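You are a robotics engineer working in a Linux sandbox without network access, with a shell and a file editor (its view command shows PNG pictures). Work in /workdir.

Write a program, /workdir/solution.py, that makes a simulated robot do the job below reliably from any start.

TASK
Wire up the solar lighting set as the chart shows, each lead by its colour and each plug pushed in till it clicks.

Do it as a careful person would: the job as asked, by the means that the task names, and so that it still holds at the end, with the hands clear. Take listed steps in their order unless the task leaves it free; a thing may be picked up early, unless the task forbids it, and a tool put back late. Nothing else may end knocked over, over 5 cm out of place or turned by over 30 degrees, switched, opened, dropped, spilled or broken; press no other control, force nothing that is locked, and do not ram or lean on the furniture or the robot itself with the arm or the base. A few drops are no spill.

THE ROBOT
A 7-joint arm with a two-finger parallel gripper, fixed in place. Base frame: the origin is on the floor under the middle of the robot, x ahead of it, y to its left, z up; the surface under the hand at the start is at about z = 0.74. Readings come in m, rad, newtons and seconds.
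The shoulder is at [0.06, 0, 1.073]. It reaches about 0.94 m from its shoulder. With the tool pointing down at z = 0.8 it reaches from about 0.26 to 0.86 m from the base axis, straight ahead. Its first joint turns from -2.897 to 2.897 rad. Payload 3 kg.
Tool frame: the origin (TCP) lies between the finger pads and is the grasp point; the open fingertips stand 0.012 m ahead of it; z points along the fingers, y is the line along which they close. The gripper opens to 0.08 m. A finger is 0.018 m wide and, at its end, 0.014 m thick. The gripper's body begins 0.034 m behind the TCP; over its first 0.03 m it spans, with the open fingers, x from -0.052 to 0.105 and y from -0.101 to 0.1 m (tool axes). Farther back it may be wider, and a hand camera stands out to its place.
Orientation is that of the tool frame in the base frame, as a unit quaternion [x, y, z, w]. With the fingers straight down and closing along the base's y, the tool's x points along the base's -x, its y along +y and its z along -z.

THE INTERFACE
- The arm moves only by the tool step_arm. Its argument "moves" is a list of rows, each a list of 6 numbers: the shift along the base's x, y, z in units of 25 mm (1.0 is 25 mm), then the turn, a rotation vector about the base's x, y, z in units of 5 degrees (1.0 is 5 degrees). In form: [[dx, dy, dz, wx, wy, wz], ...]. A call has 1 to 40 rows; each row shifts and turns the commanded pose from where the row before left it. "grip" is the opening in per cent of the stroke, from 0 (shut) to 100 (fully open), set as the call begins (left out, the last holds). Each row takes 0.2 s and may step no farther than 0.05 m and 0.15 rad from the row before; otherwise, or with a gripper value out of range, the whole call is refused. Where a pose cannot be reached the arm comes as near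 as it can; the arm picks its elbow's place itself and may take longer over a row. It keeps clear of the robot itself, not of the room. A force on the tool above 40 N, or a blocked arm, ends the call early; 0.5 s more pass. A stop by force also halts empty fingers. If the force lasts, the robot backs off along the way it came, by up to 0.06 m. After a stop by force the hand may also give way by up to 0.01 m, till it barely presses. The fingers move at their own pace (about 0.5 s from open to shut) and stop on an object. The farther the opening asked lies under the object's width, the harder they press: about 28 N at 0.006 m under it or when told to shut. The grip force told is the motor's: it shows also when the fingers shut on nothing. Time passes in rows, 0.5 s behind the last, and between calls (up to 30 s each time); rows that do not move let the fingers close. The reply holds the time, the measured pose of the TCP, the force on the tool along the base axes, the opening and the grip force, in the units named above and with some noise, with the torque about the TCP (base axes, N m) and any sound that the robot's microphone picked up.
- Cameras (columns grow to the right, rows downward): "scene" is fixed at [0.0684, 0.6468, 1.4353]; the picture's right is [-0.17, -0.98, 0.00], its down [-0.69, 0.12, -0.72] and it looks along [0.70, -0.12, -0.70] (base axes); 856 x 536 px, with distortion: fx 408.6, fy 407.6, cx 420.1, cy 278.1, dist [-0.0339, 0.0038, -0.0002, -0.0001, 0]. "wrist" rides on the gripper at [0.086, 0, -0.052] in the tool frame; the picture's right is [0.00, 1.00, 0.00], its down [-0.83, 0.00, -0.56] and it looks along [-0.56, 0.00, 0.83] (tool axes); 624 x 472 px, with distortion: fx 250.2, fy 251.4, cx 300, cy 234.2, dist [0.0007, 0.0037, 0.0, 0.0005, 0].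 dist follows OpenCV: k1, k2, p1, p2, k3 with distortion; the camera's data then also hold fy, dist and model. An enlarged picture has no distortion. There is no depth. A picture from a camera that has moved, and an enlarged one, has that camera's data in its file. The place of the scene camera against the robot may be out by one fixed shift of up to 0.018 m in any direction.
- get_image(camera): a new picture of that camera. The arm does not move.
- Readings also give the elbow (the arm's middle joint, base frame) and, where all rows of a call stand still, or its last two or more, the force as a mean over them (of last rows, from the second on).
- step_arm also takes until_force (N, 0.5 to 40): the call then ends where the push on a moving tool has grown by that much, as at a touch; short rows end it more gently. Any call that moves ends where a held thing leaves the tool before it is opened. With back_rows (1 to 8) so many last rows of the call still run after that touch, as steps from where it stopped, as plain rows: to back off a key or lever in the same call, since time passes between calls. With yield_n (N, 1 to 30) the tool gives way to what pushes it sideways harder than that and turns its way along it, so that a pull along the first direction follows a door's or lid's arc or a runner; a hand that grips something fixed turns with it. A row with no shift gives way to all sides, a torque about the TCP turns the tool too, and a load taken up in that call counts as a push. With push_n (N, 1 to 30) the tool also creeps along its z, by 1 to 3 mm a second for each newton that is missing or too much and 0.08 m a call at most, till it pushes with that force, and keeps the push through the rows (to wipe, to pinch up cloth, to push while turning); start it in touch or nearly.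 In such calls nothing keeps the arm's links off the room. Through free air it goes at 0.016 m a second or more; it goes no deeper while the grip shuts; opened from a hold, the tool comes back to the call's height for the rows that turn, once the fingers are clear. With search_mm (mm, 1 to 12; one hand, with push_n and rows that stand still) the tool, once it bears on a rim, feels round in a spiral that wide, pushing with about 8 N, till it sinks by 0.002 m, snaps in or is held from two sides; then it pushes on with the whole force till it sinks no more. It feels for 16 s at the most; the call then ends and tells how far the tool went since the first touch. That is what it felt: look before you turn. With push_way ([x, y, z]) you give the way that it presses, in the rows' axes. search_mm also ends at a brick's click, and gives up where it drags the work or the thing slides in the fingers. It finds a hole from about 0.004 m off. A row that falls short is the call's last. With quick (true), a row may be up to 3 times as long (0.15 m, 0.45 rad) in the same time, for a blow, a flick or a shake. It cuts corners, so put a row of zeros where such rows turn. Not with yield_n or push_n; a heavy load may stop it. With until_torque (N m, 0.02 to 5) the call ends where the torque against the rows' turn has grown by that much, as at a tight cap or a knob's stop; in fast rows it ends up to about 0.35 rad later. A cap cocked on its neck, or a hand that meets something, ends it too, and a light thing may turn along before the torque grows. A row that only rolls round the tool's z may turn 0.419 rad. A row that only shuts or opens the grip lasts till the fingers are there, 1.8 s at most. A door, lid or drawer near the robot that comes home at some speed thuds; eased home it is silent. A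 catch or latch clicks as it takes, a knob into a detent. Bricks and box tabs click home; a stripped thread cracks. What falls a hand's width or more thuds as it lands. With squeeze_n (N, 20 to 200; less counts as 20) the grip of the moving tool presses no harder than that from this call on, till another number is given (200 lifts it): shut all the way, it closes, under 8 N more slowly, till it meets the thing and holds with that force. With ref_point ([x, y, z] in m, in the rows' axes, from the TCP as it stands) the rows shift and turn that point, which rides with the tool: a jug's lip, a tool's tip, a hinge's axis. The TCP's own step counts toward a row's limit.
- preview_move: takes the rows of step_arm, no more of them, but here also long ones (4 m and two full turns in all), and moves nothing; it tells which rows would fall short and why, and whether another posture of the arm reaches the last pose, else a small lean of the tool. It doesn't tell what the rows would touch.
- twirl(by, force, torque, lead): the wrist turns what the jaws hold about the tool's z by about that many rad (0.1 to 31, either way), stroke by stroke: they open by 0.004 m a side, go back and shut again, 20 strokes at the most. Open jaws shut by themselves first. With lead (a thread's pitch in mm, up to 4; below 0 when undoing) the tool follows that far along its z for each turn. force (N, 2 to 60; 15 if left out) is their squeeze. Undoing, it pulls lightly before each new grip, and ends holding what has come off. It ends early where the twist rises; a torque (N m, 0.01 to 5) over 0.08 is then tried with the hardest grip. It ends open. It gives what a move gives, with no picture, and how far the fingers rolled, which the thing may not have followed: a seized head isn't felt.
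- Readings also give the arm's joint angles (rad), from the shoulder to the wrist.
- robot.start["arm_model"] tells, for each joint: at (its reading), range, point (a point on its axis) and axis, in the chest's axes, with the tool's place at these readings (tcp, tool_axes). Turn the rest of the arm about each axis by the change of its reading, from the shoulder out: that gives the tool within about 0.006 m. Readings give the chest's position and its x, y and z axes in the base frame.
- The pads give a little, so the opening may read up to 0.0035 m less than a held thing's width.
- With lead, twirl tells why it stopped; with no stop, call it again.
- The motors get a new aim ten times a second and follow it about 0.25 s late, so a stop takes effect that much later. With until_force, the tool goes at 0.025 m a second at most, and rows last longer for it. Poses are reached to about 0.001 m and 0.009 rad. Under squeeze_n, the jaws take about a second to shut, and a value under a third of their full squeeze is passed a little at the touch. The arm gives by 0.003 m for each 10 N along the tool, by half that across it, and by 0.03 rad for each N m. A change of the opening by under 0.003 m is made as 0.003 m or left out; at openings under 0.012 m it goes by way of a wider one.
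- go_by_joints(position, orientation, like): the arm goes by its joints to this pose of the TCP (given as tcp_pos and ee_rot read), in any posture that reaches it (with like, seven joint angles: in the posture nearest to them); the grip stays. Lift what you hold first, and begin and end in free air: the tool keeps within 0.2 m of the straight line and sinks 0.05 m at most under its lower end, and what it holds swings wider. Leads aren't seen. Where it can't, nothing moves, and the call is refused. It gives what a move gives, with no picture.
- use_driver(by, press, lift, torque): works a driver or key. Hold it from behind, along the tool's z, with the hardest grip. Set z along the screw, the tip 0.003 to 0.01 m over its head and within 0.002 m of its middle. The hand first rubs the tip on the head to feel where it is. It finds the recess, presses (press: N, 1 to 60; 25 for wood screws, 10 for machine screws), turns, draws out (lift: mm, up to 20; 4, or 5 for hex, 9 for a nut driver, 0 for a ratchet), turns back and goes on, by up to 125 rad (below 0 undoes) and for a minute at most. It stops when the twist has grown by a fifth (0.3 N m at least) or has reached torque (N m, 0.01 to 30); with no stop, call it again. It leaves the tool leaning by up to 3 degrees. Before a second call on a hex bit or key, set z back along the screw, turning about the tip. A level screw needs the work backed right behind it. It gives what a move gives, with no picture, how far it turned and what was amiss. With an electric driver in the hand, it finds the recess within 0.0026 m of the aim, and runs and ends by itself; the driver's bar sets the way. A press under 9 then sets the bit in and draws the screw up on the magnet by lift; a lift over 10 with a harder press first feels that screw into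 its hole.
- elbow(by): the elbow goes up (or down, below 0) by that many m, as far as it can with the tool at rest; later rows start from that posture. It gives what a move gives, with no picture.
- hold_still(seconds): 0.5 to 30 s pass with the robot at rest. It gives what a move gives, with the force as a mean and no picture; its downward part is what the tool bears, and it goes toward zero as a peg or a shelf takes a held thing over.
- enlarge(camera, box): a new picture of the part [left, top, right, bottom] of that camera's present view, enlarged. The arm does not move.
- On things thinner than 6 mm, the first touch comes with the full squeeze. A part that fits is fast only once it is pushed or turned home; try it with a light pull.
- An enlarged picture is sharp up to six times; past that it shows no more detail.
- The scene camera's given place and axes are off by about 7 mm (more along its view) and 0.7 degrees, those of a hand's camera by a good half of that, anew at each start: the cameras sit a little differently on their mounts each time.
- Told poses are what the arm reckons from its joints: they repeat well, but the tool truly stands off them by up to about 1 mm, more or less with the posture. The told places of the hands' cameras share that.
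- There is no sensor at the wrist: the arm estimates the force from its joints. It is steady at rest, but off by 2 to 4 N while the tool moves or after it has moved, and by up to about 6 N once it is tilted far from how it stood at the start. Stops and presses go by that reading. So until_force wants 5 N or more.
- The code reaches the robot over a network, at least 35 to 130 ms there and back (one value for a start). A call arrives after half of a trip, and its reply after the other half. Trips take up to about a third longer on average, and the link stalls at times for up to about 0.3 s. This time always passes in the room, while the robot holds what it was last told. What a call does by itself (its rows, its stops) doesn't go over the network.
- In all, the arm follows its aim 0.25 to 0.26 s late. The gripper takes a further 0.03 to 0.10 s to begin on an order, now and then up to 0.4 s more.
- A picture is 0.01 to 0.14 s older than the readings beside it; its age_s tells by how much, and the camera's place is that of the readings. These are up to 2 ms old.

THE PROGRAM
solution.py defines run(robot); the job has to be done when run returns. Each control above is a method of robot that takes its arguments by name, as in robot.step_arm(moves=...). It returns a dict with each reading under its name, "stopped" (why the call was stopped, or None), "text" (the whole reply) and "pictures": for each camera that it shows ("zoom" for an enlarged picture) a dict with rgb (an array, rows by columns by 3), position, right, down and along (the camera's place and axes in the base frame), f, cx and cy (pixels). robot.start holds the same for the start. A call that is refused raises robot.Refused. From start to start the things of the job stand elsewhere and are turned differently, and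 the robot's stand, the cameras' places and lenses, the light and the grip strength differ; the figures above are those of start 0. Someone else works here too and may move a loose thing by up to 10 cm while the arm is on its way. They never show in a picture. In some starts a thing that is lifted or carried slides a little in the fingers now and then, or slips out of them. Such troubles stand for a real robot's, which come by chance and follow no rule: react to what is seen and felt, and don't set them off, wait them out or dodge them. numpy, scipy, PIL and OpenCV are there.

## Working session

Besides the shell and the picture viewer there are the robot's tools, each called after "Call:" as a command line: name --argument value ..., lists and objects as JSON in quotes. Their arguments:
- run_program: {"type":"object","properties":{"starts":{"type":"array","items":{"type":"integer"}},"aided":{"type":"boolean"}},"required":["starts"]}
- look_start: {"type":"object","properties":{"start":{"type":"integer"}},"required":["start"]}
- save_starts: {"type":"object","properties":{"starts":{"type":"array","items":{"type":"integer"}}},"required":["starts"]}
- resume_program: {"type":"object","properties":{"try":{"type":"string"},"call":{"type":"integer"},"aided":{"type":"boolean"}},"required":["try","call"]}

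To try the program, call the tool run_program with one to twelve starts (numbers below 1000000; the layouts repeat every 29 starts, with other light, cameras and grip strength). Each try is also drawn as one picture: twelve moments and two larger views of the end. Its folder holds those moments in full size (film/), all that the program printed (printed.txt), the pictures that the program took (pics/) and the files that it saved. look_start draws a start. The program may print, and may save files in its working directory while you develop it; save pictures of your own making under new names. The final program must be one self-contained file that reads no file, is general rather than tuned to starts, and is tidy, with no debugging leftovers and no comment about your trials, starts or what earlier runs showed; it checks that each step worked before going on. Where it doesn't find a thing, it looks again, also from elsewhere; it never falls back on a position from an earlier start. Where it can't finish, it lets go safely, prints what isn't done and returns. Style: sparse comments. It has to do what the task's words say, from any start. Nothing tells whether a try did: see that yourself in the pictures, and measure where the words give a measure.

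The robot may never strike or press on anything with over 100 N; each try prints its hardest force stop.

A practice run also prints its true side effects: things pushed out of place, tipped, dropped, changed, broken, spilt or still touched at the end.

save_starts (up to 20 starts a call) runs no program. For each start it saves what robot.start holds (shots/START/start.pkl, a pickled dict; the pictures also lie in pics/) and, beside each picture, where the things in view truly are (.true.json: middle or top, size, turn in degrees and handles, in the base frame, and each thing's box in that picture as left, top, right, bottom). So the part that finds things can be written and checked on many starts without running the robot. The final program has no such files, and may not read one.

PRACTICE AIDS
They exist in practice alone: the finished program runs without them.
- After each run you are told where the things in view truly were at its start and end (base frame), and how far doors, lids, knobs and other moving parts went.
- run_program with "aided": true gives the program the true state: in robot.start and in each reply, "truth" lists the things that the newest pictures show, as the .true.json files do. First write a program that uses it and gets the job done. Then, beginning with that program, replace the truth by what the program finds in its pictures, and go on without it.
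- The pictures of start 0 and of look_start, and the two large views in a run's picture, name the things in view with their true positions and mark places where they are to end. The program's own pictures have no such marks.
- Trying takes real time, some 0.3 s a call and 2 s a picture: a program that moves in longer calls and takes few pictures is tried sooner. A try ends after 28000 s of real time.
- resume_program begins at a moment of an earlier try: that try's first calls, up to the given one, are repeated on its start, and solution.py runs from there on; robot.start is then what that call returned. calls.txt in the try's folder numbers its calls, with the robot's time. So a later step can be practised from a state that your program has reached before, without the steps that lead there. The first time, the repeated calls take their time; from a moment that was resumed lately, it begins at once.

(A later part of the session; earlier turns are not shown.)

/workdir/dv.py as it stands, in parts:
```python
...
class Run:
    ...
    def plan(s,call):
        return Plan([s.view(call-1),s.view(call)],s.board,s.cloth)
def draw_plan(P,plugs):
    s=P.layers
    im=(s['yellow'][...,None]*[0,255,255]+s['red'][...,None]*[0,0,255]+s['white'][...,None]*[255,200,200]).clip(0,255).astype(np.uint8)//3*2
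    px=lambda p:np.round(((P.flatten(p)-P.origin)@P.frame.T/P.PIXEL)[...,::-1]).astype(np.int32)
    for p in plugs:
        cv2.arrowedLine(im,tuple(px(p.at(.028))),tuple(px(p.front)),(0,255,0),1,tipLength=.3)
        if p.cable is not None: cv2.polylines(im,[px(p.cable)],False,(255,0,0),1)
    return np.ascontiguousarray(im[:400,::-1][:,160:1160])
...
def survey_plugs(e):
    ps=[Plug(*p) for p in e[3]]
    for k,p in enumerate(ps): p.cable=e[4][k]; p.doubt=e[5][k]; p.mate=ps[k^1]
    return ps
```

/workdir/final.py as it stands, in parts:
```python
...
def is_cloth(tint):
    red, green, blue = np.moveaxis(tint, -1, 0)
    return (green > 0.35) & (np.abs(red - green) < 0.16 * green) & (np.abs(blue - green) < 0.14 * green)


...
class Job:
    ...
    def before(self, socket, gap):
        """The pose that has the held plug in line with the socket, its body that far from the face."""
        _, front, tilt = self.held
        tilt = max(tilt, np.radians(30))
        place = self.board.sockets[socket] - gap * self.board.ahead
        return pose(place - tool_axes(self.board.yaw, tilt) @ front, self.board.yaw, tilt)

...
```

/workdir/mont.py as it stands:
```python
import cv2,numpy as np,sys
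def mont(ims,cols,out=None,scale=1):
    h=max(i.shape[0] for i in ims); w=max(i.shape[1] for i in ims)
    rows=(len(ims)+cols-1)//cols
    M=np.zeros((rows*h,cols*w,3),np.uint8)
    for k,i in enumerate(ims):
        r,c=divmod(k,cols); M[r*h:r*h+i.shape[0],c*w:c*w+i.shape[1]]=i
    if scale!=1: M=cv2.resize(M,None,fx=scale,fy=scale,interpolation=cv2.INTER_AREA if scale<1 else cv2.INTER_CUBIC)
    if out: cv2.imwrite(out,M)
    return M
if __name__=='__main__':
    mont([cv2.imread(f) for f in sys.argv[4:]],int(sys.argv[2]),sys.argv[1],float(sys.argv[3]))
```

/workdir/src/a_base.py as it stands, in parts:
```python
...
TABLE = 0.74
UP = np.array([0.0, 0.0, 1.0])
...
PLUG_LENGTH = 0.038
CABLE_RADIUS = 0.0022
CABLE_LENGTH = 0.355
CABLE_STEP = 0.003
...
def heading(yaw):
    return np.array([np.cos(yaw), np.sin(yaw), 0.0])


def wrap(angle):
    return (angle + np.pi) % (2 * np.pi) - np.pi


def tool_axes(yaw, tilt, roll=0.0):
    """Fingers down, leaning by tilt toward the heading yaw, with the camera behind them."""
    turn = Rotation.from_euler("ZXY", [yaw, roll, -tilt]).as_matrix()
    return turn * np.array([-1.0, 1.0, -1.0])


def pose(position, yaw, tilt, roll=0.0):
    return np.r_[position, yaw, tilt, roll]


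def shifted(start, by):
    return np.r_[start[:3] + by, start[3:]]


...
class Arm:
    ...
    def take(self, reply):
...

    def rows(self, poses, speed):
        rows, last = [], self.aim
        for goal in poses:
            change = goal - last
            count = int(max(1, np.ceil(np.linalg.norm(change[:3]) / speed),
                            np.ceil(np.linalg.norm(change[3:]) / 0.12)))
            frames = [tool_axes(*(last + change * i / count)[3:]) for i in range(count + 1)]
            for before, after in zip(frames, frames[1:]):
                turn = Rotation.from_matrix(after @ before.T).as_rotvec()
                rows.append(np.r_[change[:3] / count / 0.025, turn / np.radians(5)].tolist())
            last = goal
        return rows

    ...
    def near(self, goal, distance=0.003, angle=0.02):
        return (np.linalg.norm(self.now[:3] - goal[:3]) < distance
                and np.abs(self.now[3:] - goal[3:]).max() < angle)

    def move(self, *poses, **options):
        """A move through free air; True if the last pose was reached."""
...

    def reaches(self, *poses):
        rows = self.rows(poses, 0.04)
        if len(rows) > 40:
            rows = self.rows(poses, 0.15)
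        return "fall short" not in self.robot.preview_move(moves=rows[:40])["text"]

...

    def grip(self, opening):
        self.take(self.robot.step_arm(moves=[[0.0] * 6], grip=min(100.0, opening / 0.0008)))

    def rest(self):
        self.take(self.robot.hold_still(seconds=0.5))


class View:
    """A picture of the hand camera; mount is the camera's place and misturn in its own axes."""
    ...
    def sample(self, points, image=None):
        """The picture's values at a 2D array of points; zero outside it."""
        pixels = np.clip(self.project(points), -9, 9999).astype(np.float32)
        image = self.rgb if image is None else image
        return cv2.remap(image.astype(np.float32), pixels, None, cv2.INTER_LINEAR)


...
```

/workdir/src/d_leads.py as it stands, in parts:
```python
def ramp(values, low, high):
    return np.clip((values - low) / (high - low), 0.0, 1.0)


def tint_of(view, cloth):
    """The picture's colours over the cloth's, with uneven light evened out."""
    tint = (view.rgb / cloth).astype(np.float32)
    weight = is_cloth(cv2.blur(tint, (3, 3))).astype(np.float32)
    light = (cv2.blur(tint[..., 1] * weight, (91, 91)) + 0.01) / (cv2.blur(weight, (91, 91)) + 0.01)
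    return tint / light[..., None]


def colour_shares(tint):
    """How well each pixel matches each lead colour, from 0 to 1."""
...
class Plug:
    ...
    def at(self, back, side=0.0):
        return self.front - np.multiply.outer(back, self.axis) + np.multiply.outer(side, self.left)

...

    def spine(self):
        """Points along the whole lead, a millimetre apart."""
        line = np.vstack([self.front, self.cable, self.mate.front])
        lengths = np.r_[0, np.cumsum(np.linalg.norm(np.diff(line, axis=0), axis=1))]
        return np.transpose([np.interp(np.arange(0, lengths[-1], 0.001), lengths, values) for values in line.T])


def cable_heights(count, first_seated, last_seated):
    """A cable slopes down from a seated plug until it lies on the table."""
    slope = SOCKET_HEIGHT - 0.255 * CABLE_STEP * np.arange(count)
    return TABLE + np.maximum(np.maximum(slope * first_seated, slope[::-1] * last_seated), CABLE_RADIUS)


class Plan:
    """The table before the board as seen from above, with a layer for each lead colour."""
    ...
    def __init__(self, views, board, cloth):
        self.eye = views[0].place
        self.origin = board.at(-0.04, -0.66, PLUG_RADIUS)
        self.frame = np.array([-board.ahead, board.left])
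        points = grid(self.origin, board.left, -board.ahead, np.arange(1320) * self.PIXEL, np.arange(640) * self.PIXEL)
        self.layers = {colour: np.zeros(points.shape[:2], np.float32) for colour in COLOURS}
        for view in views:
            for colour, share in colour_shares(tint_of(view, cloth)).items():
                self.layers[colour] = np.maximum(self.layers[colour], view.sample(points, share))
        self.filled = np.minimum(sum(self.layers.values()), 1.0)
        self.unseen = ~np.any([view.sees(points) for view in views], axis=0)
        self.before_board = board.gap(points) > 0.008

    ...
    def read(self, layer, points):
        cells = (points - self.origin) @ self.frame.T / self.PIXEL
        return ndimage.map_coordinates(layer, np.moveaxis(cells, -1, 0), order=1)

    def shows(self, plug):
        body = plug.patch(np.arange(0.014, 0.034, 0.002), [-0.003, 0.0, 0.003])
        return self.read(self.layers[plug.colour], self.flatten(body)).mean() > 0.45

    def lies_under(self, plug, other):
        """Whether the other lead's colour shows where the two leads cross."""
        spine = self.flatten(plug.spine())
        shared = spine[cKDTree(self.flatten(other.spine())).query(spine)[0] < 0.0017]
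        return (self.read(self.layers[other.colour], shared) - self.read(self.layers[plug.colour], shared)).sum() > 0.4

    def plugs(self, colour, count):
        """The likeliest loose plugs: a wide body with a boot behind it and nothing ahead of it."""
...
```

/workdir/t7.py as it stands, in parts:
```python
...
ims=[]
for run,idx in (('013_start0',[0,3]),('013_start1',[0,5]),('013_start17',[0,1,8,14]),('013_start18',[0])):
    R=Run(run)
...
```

View /workdir/tmp/a.png

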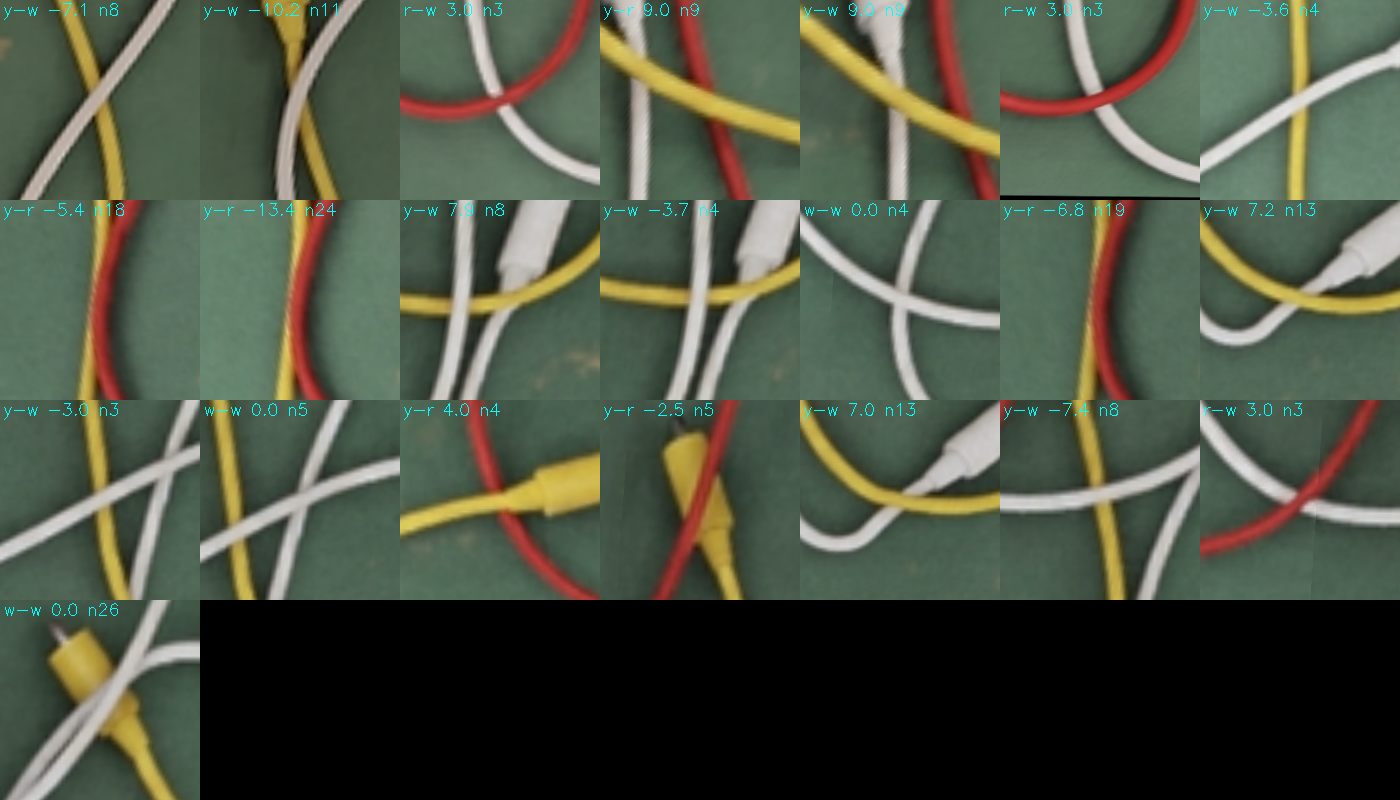

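```bash
cd /workdir && cp -r src src_v1 && cat > src/e_room.py <<'E'


# The grasp leans so that the hand clears the devices ahead and its camera clears the table behind.
GRASP_TILT = np.radians(31.5)
GRASP_BACK = 0.024
GRASP_RISE = 0.0093
PLUG_OPENING = 0.021
CABLE_OPENING = 0.016

# Low and high corners, in the tool frame, of the fingers, the palm, the box ahead of it and the camera.
HAND = np.array([[[-0.009, -0.026, -0.034], [0.009, 0.026, 0.012]],
                 [[-0.032, -0.103, -0.160], [0.032, 0.103, -0.034]],
                 [[-0.053, -0.050, -0.160], [0.000, 0.050, -0.044]],
                 [[0.000, -0.050, -0.110], [0.105, 0.050, -0.050]]])


def lowest(tilt):
    """The height of the TCP with the fingertips just off the table."""
    return TABLE + 0.0009 + 0.012 * np.cos(tilt) + 0.009 * abs(np.sin(tilt))


def cable_beads(cable):
    return np.c_[cable, np.full(len(cable), CABLE_RADIUS)]


def finger_room(grasp, beads, opening):
    """How far the open fingers stay from the beads when they come straight down to the grasp."""
    yaw, tilt = grasp[3], max(grasp[4], 1e-3)
    offsets, radius = beads[:, :3] - grasp[:3], beads[:, 3]
    top = beads[:, 2] + radius - TABLE
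    ahead = offsets @ heading(yaw) - 0.012 * np.sin(tilt) + 0.009 * np.cos(tilt)
    outside = np.max([np.abs(offsets @ heading(yaw + np.pi / 2)) - opening / 2 - 0.014,
                      ahead - np.minimum(top / np.tan(tilt), 0.018 * np.cos(tilt)),
                      -ahead - top * np.tan(tilt)], axis=0)
    return (outside - radius).min(initial=1.0)


def box_room(goal, points, boxes):
    local = ((points - goal[:3]) @ tool_axes(*goal[3:]))[:, None]
    return np.maximum(boxes[:, 0] - local, local - boxes[:, 1]).max(2).min(initial=1.0)


def nearness(shapes, points, far, close):
    """For each shape, from 0 where it stays far from all the points to 1 where it comes close to one."""
    distances = cKDTree(points[:, :2]).query(shapes[..., :2], distance_upper_bound=far)[0]
    return ramp(distances.min(-1), far, close)


class Room:
    """Where the leads lie and how much room they and the devices leave to the hand."""

    def __init__(self, board, wires, seated, plugs):
        self.board, self.wires, self.seated, self.plugs = board, wires, seated, plugs
        profile = ([(0.0, height) for height in np.arange(0.0, 0.115, 0.01)]
                   + [(-back, 0.11 + back) for back in np.arange(0.015, 0.15, 0.015)])
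        self.solid = np.array([board.at(gap, side, height) for gap, height in profile
                               for side in np.arange(-board.length / 2, board.length / 2, 0.01)]
                              + [board.sockets[socket] - gap * board.ahead + rise * UP for socket in seated
                                 for gap in (0.01, 0.02, 0.03, 0.04) for rise in (0.007, -0.005, -0.017, -0.029)])

    def hand_room(self, goal):
        return box_room(goal, self.solid, HAND)

    def kept_off(self, goal):
        while self.hand_room(goal) < 0.008:
            goal = shifted(goal, -0.005 * self.board.ahead)
        return goal

    def way_out(self, start):
        """From open fingers at a plug or a cable up into free air."""
        board = self.board
        backward = board.gap(start[:3]) < 0.04
        clear = shifted(start, -0.04 * tool_axes(*start[3:])[:, 2] if backward else 0.04 * UP)
        above = self.kept_off(shifted(clear, 0.06 * UP - 0.03 * backward * board.ahead))
        return [clear, above, np.r_[board.at(0.22, np.clip(board.side(start[:3]), -0.3, 0.3), 0.27), start[3:]]]

    def other_leads(self, plug):
        return [other for other in self.plugs[::2] if other not in (plug, plug.mate)]

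    def beads(self, plug, skipped):
        """All plugs and cables but a stretch of this plug's cable."""
        cables = [other.cable for other in self.other_leads(plug)] + [np.delete(plug.cable, skipped, axis=0)]
        return np.vstack([other.beads() for other in self.plugs if other is not plug] + list(map(cable_beads, cables)))

    def grasp(self, plug):
        tilt = min(GRASP_TILT + plug.pitch, np.radians(33))
        place = plug.at(GRASP_BACK) + GRASP_RISE * np.cross(plug.axis, plug.left)
        place[2] = max(place[2], lowest(tilt))
        return pose(place, self.board.yaw + wrap(plug.yaw - self.board.yaw), tilt)

    def leeway(self, plug):
        """The room to spare when the plug is taken as it lies."""
        grasp, beads = self.grasp(plug), self.beads(plug, slice(0, 25))
        tops = beads[:, :3] + np.outer(beads[:, 3], UP)
        tall = tops[(tops[:, 2] > TABLE + 0.012) & (beads[:, 3] > CABLE_RADIUS)]
        return min(finger_room(grasp, beads, PLUG_OPENING), self.hand_room(grasp) - 0.004,
                   box_room(grasp, tall, HAND[3:] * [1, 0.6, 1]))

    def cable_grasp(self, plug, step):
        """The upright grasp on the cable, heading for the plug, and the room to spare there."""
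        yaw = np.arctan2(*(plug.cable[step - 3] - plug.cable[step + 3])[1::-1])
        grasp = pose(np.r_[plug.cable[step, :2], lowest(0.0)], yaw, 0.0)
        beads = self.beads(plug, slice(max(step - 12, 0), step + 12))
        raised = plug.cable[step, 2] > TABLE + 0.012
        return grasp, min(finger_room(grasp, beads, CABLE_OPENING), self.hand_room(grasp) - 0.004) - raised

    def wire(self, plug):
        """The chart's pair of sockets for this plug's lead, from left to right."""
        wires = [wire[1:] for wire in self.wires if wire[0] == plug.colour]
        taken = [wire for wire in wires if {plug.socket, plug.mate.socket} & set(wire)]
        if taken:
            return taken[0]
        spare = [wire for wire in wires if not set(wire) & set(self.seated)]
        middles = [self.board.side(lead.middle()) for lead in self.plugs[::2]
                   if lead.colour == plug.colour and lead.loose_ends() == 2]
        middle = self.board.side(plug.middle())
        if len(middles) == len(spare):
            return sorted(spare)[sum(other > middle for other in middles)]
        return min(spare, key=lambda wire: abs(self.sides(wire).mean() - middle), default=None)

    def sides(self, wire):
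        return self.board.side(self.board.sockets[list(wire)])

    def socket(self, plug):
        wire = self.wire(plug)
        if plug.mate.socket is not None:
            return sum(wire) - plug.mate.socket
        return wire[0] if self.board.side(plug.front) > self.board.side(plug.mate.front) else wire[1]

    def loop(self, plug):
        """Where this plug's cable will run once the lead is wired."""
        first, second = self.board.sockets[list(self.wire(plug))] - PLUG_LENGTH * self.board.ahead
        angles = np.linspace(0, np.pi, int(CABLE_LENGTH / CABLE_STEP))
        depth = 0.155 - 0.17 * np.linalg.norm(first - second)
        across = np.sign(np.cos(angles)) * np.abs(np.cos(angles)) ** 0.6
        loop = ((first + second) / 2 + np.outer(across, (first - second) / 2)
                - np.outer(depth * np.sin(angles), self.board.ahead))
        loop[:, 2] = cable_heights(len(loop), True, True)
        return loop


class Planner:
    """Ranks what could be done next; tried lists the places where the hand has been at work in vain."""
    GRIP_ZONE = np.array([0.008, 0.020, 0.032])

    def __init__(self, room, plan, tried):
        self.room, self.board, self.plan = room, room.board, plan
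        self.tried = np.reshape(tried, (-1, 3))
        self.open = [lead for lead in room.plugs[::2] if lead.loose_ends() and room.wire(lead)]

    def failures(self, places):
        return (np.linalg.norm((places[..., None, :] - self.tried)[..., :2], axis=-1) < 0.01).sum(-1)

    def others(self, plug):
        return [lead for lead in self.open if lead not in (plug, plug.mate)]

    def can_take(self, plug):
        return (plug.doubt < Plan.NO_LINK and self.failures(plug.front) < 2
                and abs(wrap(plug.yaw - self.board.yaw)) < 2.2 and self.room.leeway(plug) > 0.0)

    def buried(self, plug):
        return sum(self.plan.lies_under(plug, other) for other in self.others(plug))

    def covers(self, plug):
        """How many leads would be caught under this one once it is wired."""
        loop = cable_beads(self.room.loop(plug))
        return sum(any(finger_room(self.room.grasp(end), loop, PLUG_OPENING) < 0.002
                       or nearness(end.cable[:40], loop, 0.005, 0.004) > 0
                       for end in (other, other.mate) if end.socket is None) for other in self.others(plug))

    def remote(self, plug, middles):
        """How far beyond a short carry to its sockets a lead lies that has its plugs about these points."""
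        left, right = self.room.sides(self.room.wire(plug))
        aside = np.abs(self.board.side(middles) - (left + right) / 2) - (left - right) / 2
        return np.maximum(np.maximum(aside - 0.07, self.board.gap(middles) - 0.2), 0.0)

    def ready(self, plug):
        ends = [end for end in (plug, plug.mate) if end.socket is None]
        in_place = len(ends) == 1 or (self.remote(plug, plug.middle()) == 0
                                      and all(abs(wrap(end.yaw - self.board.yaw)) < 1.1 for end in ends))
        return in_place and all(map(self.can_take, ends)) and not self.buried(plug) and not self.covers(plug)

    def clutter(self, plug, grips, shapes):
        """For ways that a lead could lie: how much it is mixed up with others now, and with their loops later."""
        now, later = np.zeros(len(shapes)), np.zeros(len(shapes))
        for other in self.room.other_leads(plug):
            spine = other.spine()[::3]
            now += 2.0 * nearness(grips, spine, 0.035, 0.026)
            now += (1.0 if other in self.open else 0.1) * nearness(shapes, spine, 0.02, 0.008)
            if other in self.open:
                zones = np.vstack([end.at(self.GRIP_ZONE) for end in (other, other.mate)])
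                now += 2.0 * nearness(shapes, zones, 0.035, 0.026)
                loop = self.room.loop(other)
                later += nearness(grips, loop, 0.038, 0.028) + nearness(shapes, loop, 0.016, 0.008)
        return now, later

    def untidiness(self, plug, grips, shapes, ready=None):
        now, later = self.clutter(plug, grips, shapes)
        middles = grips.mean(1) + self.GRIP_ZONE[1] * self.board.ahead
        remote = self.remote(plug, middles)
        if ready is None:
            ready = (remote == 0) & (now < 0.3) & (not self.covers(plug))
        way = np.linalg.norm(middles - self.board.at(0.1, self.room.sides(self.room.wire(plug)).mean()), axis=1)
        return now + way + np.where(ready, 0.0, 1.0 + later + 0.6 * (remote > 0))

    def spots(self, reach):
        """Points on the table and headings for a grasp that ends that far behind the plugs' fronts."""
        gaps, sides, turns = (values.ravel() for values in np.meshgrid(
            np.arange(0.085, 0.3, 0.015), np.arange(-0.46, 0.47, 0.015), [0.0, -0.5, 0.5]))
        ways = np.c_[np.cos(self.board.yaw + turns), np.sin(self.board.yaw + turns), np.zeros(len(turns))]
        fronts = self.board.middle - np.outer(gaps, self.board.ahead) + np.outer(sides, self.board.left)
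        places = fronts - reach * ways
        usable = (self.plan.on_table(places) & self.plan.on_table(fronts) & (np.linalg.norm(places[:, :2], axis=1) > 0.33)
                  & (np.linalg.norm(fronts[:, :2], axis=1) < 0.8))
        return places[usable], ways[usable], turns[usable]

    def laying(self, grasp, way, place, new_way, reach, height):
        """Paths that lift the cable off what lies toward way and lay it at place, with that part toward new_way."""
        turn = wrap(np.arctan2(new_way[1], new_way[0]) - np.arctan2(way[1], way[0]))
        end = np.r_[place[:2], grasp[2] + 0.004, grasp[3] + turn, 0.0, 0.0]
        rise = min(reach, height)

        def arc(foot, toward, overshoot):
            swing = [(rise * (1 - np.cos(angle)), rise * np.sin(angle)) for angle in (0.4, 0.8, 1.2)]
            return [self.room.kept_off(shifted(foot, forward * toward + up * UP))
                    for forward, up in swing + [(rise + overshoot, height)]]

        path = np.array([grasp] + arc(grasp, way, -0.02) + arc(end, new_way, 0.015)[::-1] + [end])
        mean = path[[0, -1], 3].mean() - self.board.yaw
        offsets = sorted(np.pi * np.arange(-3, 4), key=lambda offset: abs(mean + offset))[:2]
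        return [list(path + offset * np.eye(6)[3]) for offset in offsets]

    def best_step(self, plug, steps, penalty):
        """The best of these places along the cable for a grasp, or None."""
        options = []
        for step in steps:
            grasp, room = self.room.cable_grasp(plug, step)
            if room > 0.0005:
                options.append((penalty(step) + ramp(room, 0.008, 0.0) + self.failures(grasp[:3]), step, grasp))
        return min(options, key=lambda option: option[0], default=None)

    def relaying(self, plug):
        """(rank, paths) for lifting a loose lead by its bend and laying it in a better place."""
        count = len(plug.cable)
        found = self.best_step(plug, range(count // 2 - 20, count // 2 + 21, 2), lambda step: abs(step - count // 2) / 12)
        if found is None:
            return []
        trouble, step, grasp = found
        legs = np.array([step, count - step]) / count * CABLE_LENGTH + PLUG_LENGTH - 0.022
        along = heading(grasp[3])
        way = np.cross(UP, along) * np.sign((plug.spine().mean(0) - grasp[:3]) @ np.cross(UP, along))
        hands = np.sign(along @ np.cross(UP, way)) * np.array([1.0, -1.0])
        places, ways, turns = self.spots(legs.max())

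        def laid(outline):
            forward, across = np.transpose(outline)[..., None]
            return places[:, None] + forward * ways[:, None] + across * np.cross(UP, ways)[:, None]

        grips = laid([(leg - back, 0.028 * hand) for leg, hand in zip(legs, hands) for back in self.GRIP_ZONE])
        shapes = laid([(0.0, 0.0)] + [(forward, hand * min(0.033, 0.015 + forward))
                                      for leg, hand in zip(legs, hands) for forward in np.linspace(0.004, leg, 15)])
        costs = self.untidiness(plug, grips, shapes) + 0.3 * np.abs(turns) + 0.5 * self.failures(places)
        present = self.untidiness(plug, np.vstack([end.at(self.GRIP_ZONE) for end in (plug, plug.mate)])[None],
                                  plug.spine()[None, ::4], self.ready(plug))[0]
        gain = present - costs.min()
        rank = (3.0 - 0.1 * gain if gain > 0.45 else 7.5) + 0.4 * trouble + 2.5 * self.buried(plug)
        return [(rank, [path for spot in self.apart(places, costs)
                        for path in self.laying(grasp, way, places[spot], ways[spot], legs.max(), legs.max() + 0.055)])]

    def freeing(self, plug):
        """(rank, paths) for taking the cable behind a plug and laying that end where it can be taken."""
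        found = self.best_step(plug, range(5, 60, 2), lambda step: step / 12)
        if found is None:
            return []
        trouble, step, grasp = found
        reach = step * CABLE_STEP + PLUG_LENGTH
        places, ways, turns = self.spots(reach)
        grips, shapes = (places[:, None] + forward[:, None] * ways[:, None]
                         for forward in (reach - self.GRIP_ZONE, np.linspace(-0.03, reach, 12)))
        goal = self.board.at(0.09, self.board.side(self.board.sockets[self.room.socket(plug)]))
        costs = (self.clutter(plug, grips, shapes)[0] + 2.0 * nearness(grips, plug.mate.at(np.arange(0, 0.1, 0.01)), 0.04, 0.026)
                 + 3 * np.linalg.norm(places + reach * ways - goal, axis=1) + 0.3 * np.abs(turns) + self.failures(places))
        paths = [path for spot in self.apart(places, costs)
                 for path in self.laying(grasp, heading(grasp[3]), places[spot], ways[spot], 0.03, 0.07)]
        if plug.mate.socket is not None:
            slack = CABLE_LENGTH - step * CABLE_STEP - 0.02
            paths = [path for path in paths if np.linalg.norm(np.array(path)[4:, :3] - plug.cable[-1], axis=1).max() < slack]
        return [((1.5 if plug.mate.socket is not None else 6.5) + 0.3 * trouble + 2.5 * self.buried(plug), paths)]

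    @staticmethod
    def apart(places, costs):
        """The three cheapest spots that lie apart from each other."""
        chosen = []
        for spot in np.argsort(costs):
            if len(chosen) < 3 and all(np.linalg.norm(places[spot] - places[other]) > 0.03 for other in chosen):
                chosen.append(spot)
        return chosen

    def plugging(self, plug):
        """The rank of putting this plug in next."""
        room, board = self.room, self.board
        rank = 0.3 * ramp(room.leeway(plug), 0.005, 0.0) + 0.6 * self.failures(plug.front)
        if plug.mate.socket is None:
            own, other = room.sides([room.socket(plug), room.socket(plug.mate)])
            passing = max(0.0, 0.05 - (own - board.side(plug.mate.front)) * np.sign(own - other))
            rank += 1.0 + np.linalg.norm(board.at(0, own) - plug.front) + 3 * passing
        if not self.ready(plug):
            rank += 3.5 + self.covers(plug) + self.buried(plug) + 0.5 * (plug.mate.socket is None and not self.can_take(plug.mate))
        return rank

    def choices(self):
        """Plugs to put in and lists of paths for moving a cable, best first."""
        ends = [end for lead in self.open for end in (lead, lead.mate) if end.socket is None]
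        ranked = [(self.plugging(end), end) for end in ends if self.can_take(end)]
        ranked += [choice for end in ends if not self.can_take(end) for choice in self.freeing(end)]
        ranked += [choice for lead in self.open if lead.loose_ends() == 2 for choice in self.relaying(lead)]
        return [choice for _, choice in sorted(ranked, key=lambda choice: choice[0]) if choice]
E
python3 - <<'E'
s=open('/workdir/src/d_leads.py').read()
s=s.replace('''    def spine(self):''','''    def middle(self):
        return (self.front + self.mate.front) / 2

    def loose_ends(self):
        return (self.socket is None) + (self.mate.socket is None)

    def spine(self):''')
s=s.replace('''        for view in views:
            for colour, share in colour_shares(tint_of(view, cloth)).items():
                self.layers[colour] = np.maximum(self.layers[colour], view.sample(points, share))
        self.filled = np.minimum(sum(self.layers.values()), 1.0)
''','''        bare = np.zeros(points.shape[:2], np.float32)
        for view in views:
            tint = tint_of(view, cloth)
            bare = np.maximum(bare, view.sample(points, is_cloth(cv2.blur(tint, (3, 3)))))
            for colour, share in colour_shares(tint).items():
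                self.layers[colour] = np.maximum(self.layers[colour], view.sample(points, share))
        self.filled = np.minimum(sum(self.layers.values()), 1.0)
        self.table = cv2.erode(cv2.morphologyEx(bare, cv2.MORPH_CLOSE, np.ones((41, 41))), np.ones((41, 41)))
''')
s=s.replace('''    def shows(self, plug):''','''    def on_table(self, points):
        return self.read(self.table, points) > 0.5

    def shows(self, plug):''')
open('/workdir/src/d_leads.py','w').write(s)

s=open('/workdir/src/a_base.py').read()
a=s.index('    def reaches(self'); b=s.index('    def grip(self')
s=s[:a]+'''    def hindrance(self, *poses):
        """Why the arm would fall short on its way through the poses; empty if it wouldn't."""
        for speed, turn in ((0.04, 0.12), (0.1, 0.25), (0.3, 0.5), (1.0, 1.0)):
            rows = self.rows(poses, speed, turn)
            if len(rows) <= 40:
                break
        text = self.robot.preview_move(moves=rows[:40])["text"]
        return text if "fall short" in text else ""

    def swing(self, goal, elbow):
        """Takes up the pose with the elbow out to one side (1 or -1) or up (0); for free air only."""
        bearing = np.arctan2(goal[1], goal[0])
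        like = np.array([bearing + 1.6 * elbow, 0.65 if elbow else -0.1, -1.85 * elbow, 2.0, 0.5 * elbow, 1.55,
                         bearing - goal[3] - 0.5 * elbow])
        if self.near(goal) and np.abs(like - self.reply["joint angles"]).max() < 0.6:
            return True
        try:
            self.take(self.robot.go_by_joints(position=goal[:3].tolist(), like=like.tolist(),
                                              orientation=Rotation.from_matrix(tool_axes(*goal[3:])).as_quat().tolist()))
        except self.robot.Refused:
            return False
        self.now[3] = goal[3] + wrap(self.now[3] - goal[3])
        self.aim = self.now.copy()
        return self.move(goal)

'''+s[b:]
s=s.replace('def rows(self, poses, speed):','def rows(self, poses, speed, turn=0.12):').replace('np.linalg.norm(change[3:]) / 0.12','np.linalg.norm(change[3:]) / turn')
s=s.replace('''                turn = Rotation.from_matrix(after @ before.T).as_rotvec()
                rows.append(np.r_[change[:3] / count / 0.025, turn / np.radians(5)].tolist())''','''                rotation = Rotation.from_matrix(after @ before.T).as_rotvec()
                rows.append(np.r_[change[:3] / count / 0.025, rotation / np.radians(5)].tolist())''')
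s=s.replace('''

    def rest(self):
        self.take(self.robot.hold_still(seconds=0.5))
''','\n')
open('/workdir/src/a_base.py','w').write(s)
E
cat > t8.py <<'E'
import sys,time
from dv import *
def ideal(P,plugs,seated,R):
    return Planner(Room(R.board,R.wires,seated,plugs),P,[])
ims=[]
for run,idx in (('013_start0',[0,2,4]),('013_start1',[0,4,5,14]),('013_start17',[0,1,3,8]),('013_start18',[0])):
    R=Run(run); b=R.board
    for i in idx:
        e=R.surveys[i]; P=R.plan(e[1]); ps=survey_plugs(e)
        t=time.time(); pl=ideal(P,ps,e[2],R); ch=pl.choices(); t=time.time()-t
        im=draw_plan(P,ps); im[np.ascontiguousarray(P.table[:400,::-1][:,160:1160])<.5]+=np.uint8(40)
        px=lambda p:(int(1319-160-((p-P.origin)@P.frame[1])/P.PIXEL),int((p-P.origin)@P.frame[0]/P.PIXEL))
        for k,c in enumerate(ch[:4]):
            if isinstance(c,Plug): cv2.putText(im,str(k),px(c.front),0,.9,(255,255,0),2)
            else:
                p=c[0]; cv2.polylines(im,[np.array([px(q[:3]) for q in p])],False,(0,128+127*(k==0),255*(k>0)),1+(k==0)); cv2.putText(im,str(k),px(p[0][:3]),0,.9,(0,255,0),2); cv2.circle(im,px(p[-1][:3]),5,(0,255,0),-1)
        cv2.putText(im,'%s %d %.1fs'%(run,i,t),(10,385),0,.8,(255,255,255),2); ims.append(im)
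mont(ims,3,'tmp/a.png',.55)
E
python3 t8.py
```

```text
Traceback (most recent call last):
  File "/workdir/t8.py", line 10, in <module>
    t=time.time(); pl=ideal(P,ps,e[2],R); ch=pl.choices(); t=time.time()-t
                                             ~~~~~~~~~~^^
  File "src/e_room.py", line 316, in choices
    ranked += [choice for lead in self.open if lead.loose_ends() == 2 for choice in self.relaying(lead)]
                                                                                    ~~~~~~~~~~~~~^^^^^^
  File "src/e_room.py", line 265, in relaying
    gain = present - costs.min()
                     ~~~~~~~~~^^
ValueError: zero-size array to reduction operation minimum which has no identity
```

```bash
cd /workdir && cat > t9.py <<'E'
from dv import *
ims=[]
for run in ('013_start0','013_start1','013_start17','013_start18'):
    R=Run(run); e=R.surveys[0]; P=R.plan(e[1]); ims.append(cv2.cvtColor((P.table*255).astype(np.uint8),8)); print(P.table.mean(),P.table.max(),R.cloth)
    v=R.view(e[1]); t=cv2.blur(tint_of(v,R.cloth),(3,3)); print(t.dtype,is_cloth(t).mean(),np.median(t.reshape(-1,3),0))
mont(ims,2,'tmp/a.png',.4)
E
python3 t9.py
```

```text
0.5145165 1.0 [59. 73. 58.]
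float32 0.9287012085578965 [1.0491 1.0082 1.0145]
0.5172021 1.0 [75. 95. 77.]
float32 0.9318212749741412 [1.031  1.0069 1.0277]
0.5275473 1.0 [68. 88. 73.]
float32 0.916166503348032 [1.0274 1.0077 1.0204]
0.52324116 1.0 [71. 91. 74.]
float32 0.9312020251510698 [1.0324 1.0072 1.0281]
```

```bash
cd /workdir && cat > t9.py <<'E'
from dv import *
for run,idx in (('013_start0',[0,2,4]),('013_start1',[0,4,5,14]),('013_start17',[0,1,3,8]),('013_start18',[0])):
    R=Run(run); b=R.board
    for i in idx:
        e=R.surveys[i]; P=R.plan(e[1]); pl=Planner(Room(R.board,R.wires,e[2],survey_plugs(e)),P,[]); print(run,i,len(pl.spots(.2)[0]),P.table.mean())
E
python3 t9.py
```

```text
013_start0 0 1752 0.5145165
013_start0 2 1746 0.5163876
013_start0 4 1730 0.5124748
013_start1 0 1671 0.5172021
013_start1 4 1670 0.5189819
013_start1 5 0 0.18496844
013_start1 14 1669 0.5203874
013_start17 0 1586 0.5275473
013_start17 1 1569 0.5317502
013_start17 3 1570 0.53656256
013_start17 8 1570 0.5291227
013_start18 0 1589 0.52324116
```

```bash
cd /workdir && python3 - <<'E'
s=open('src/e_room.py').read()
s=s.replace("gain = present - costs.min()","gain = present - costs.min(initial=present)")
open('src/e_room.py','w').write(s)
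E
sed -i 's/\[0,4,5,14\]/[0,4,13,14]/' t8.py; python3 t8.py && echo done
```

```text
done
```

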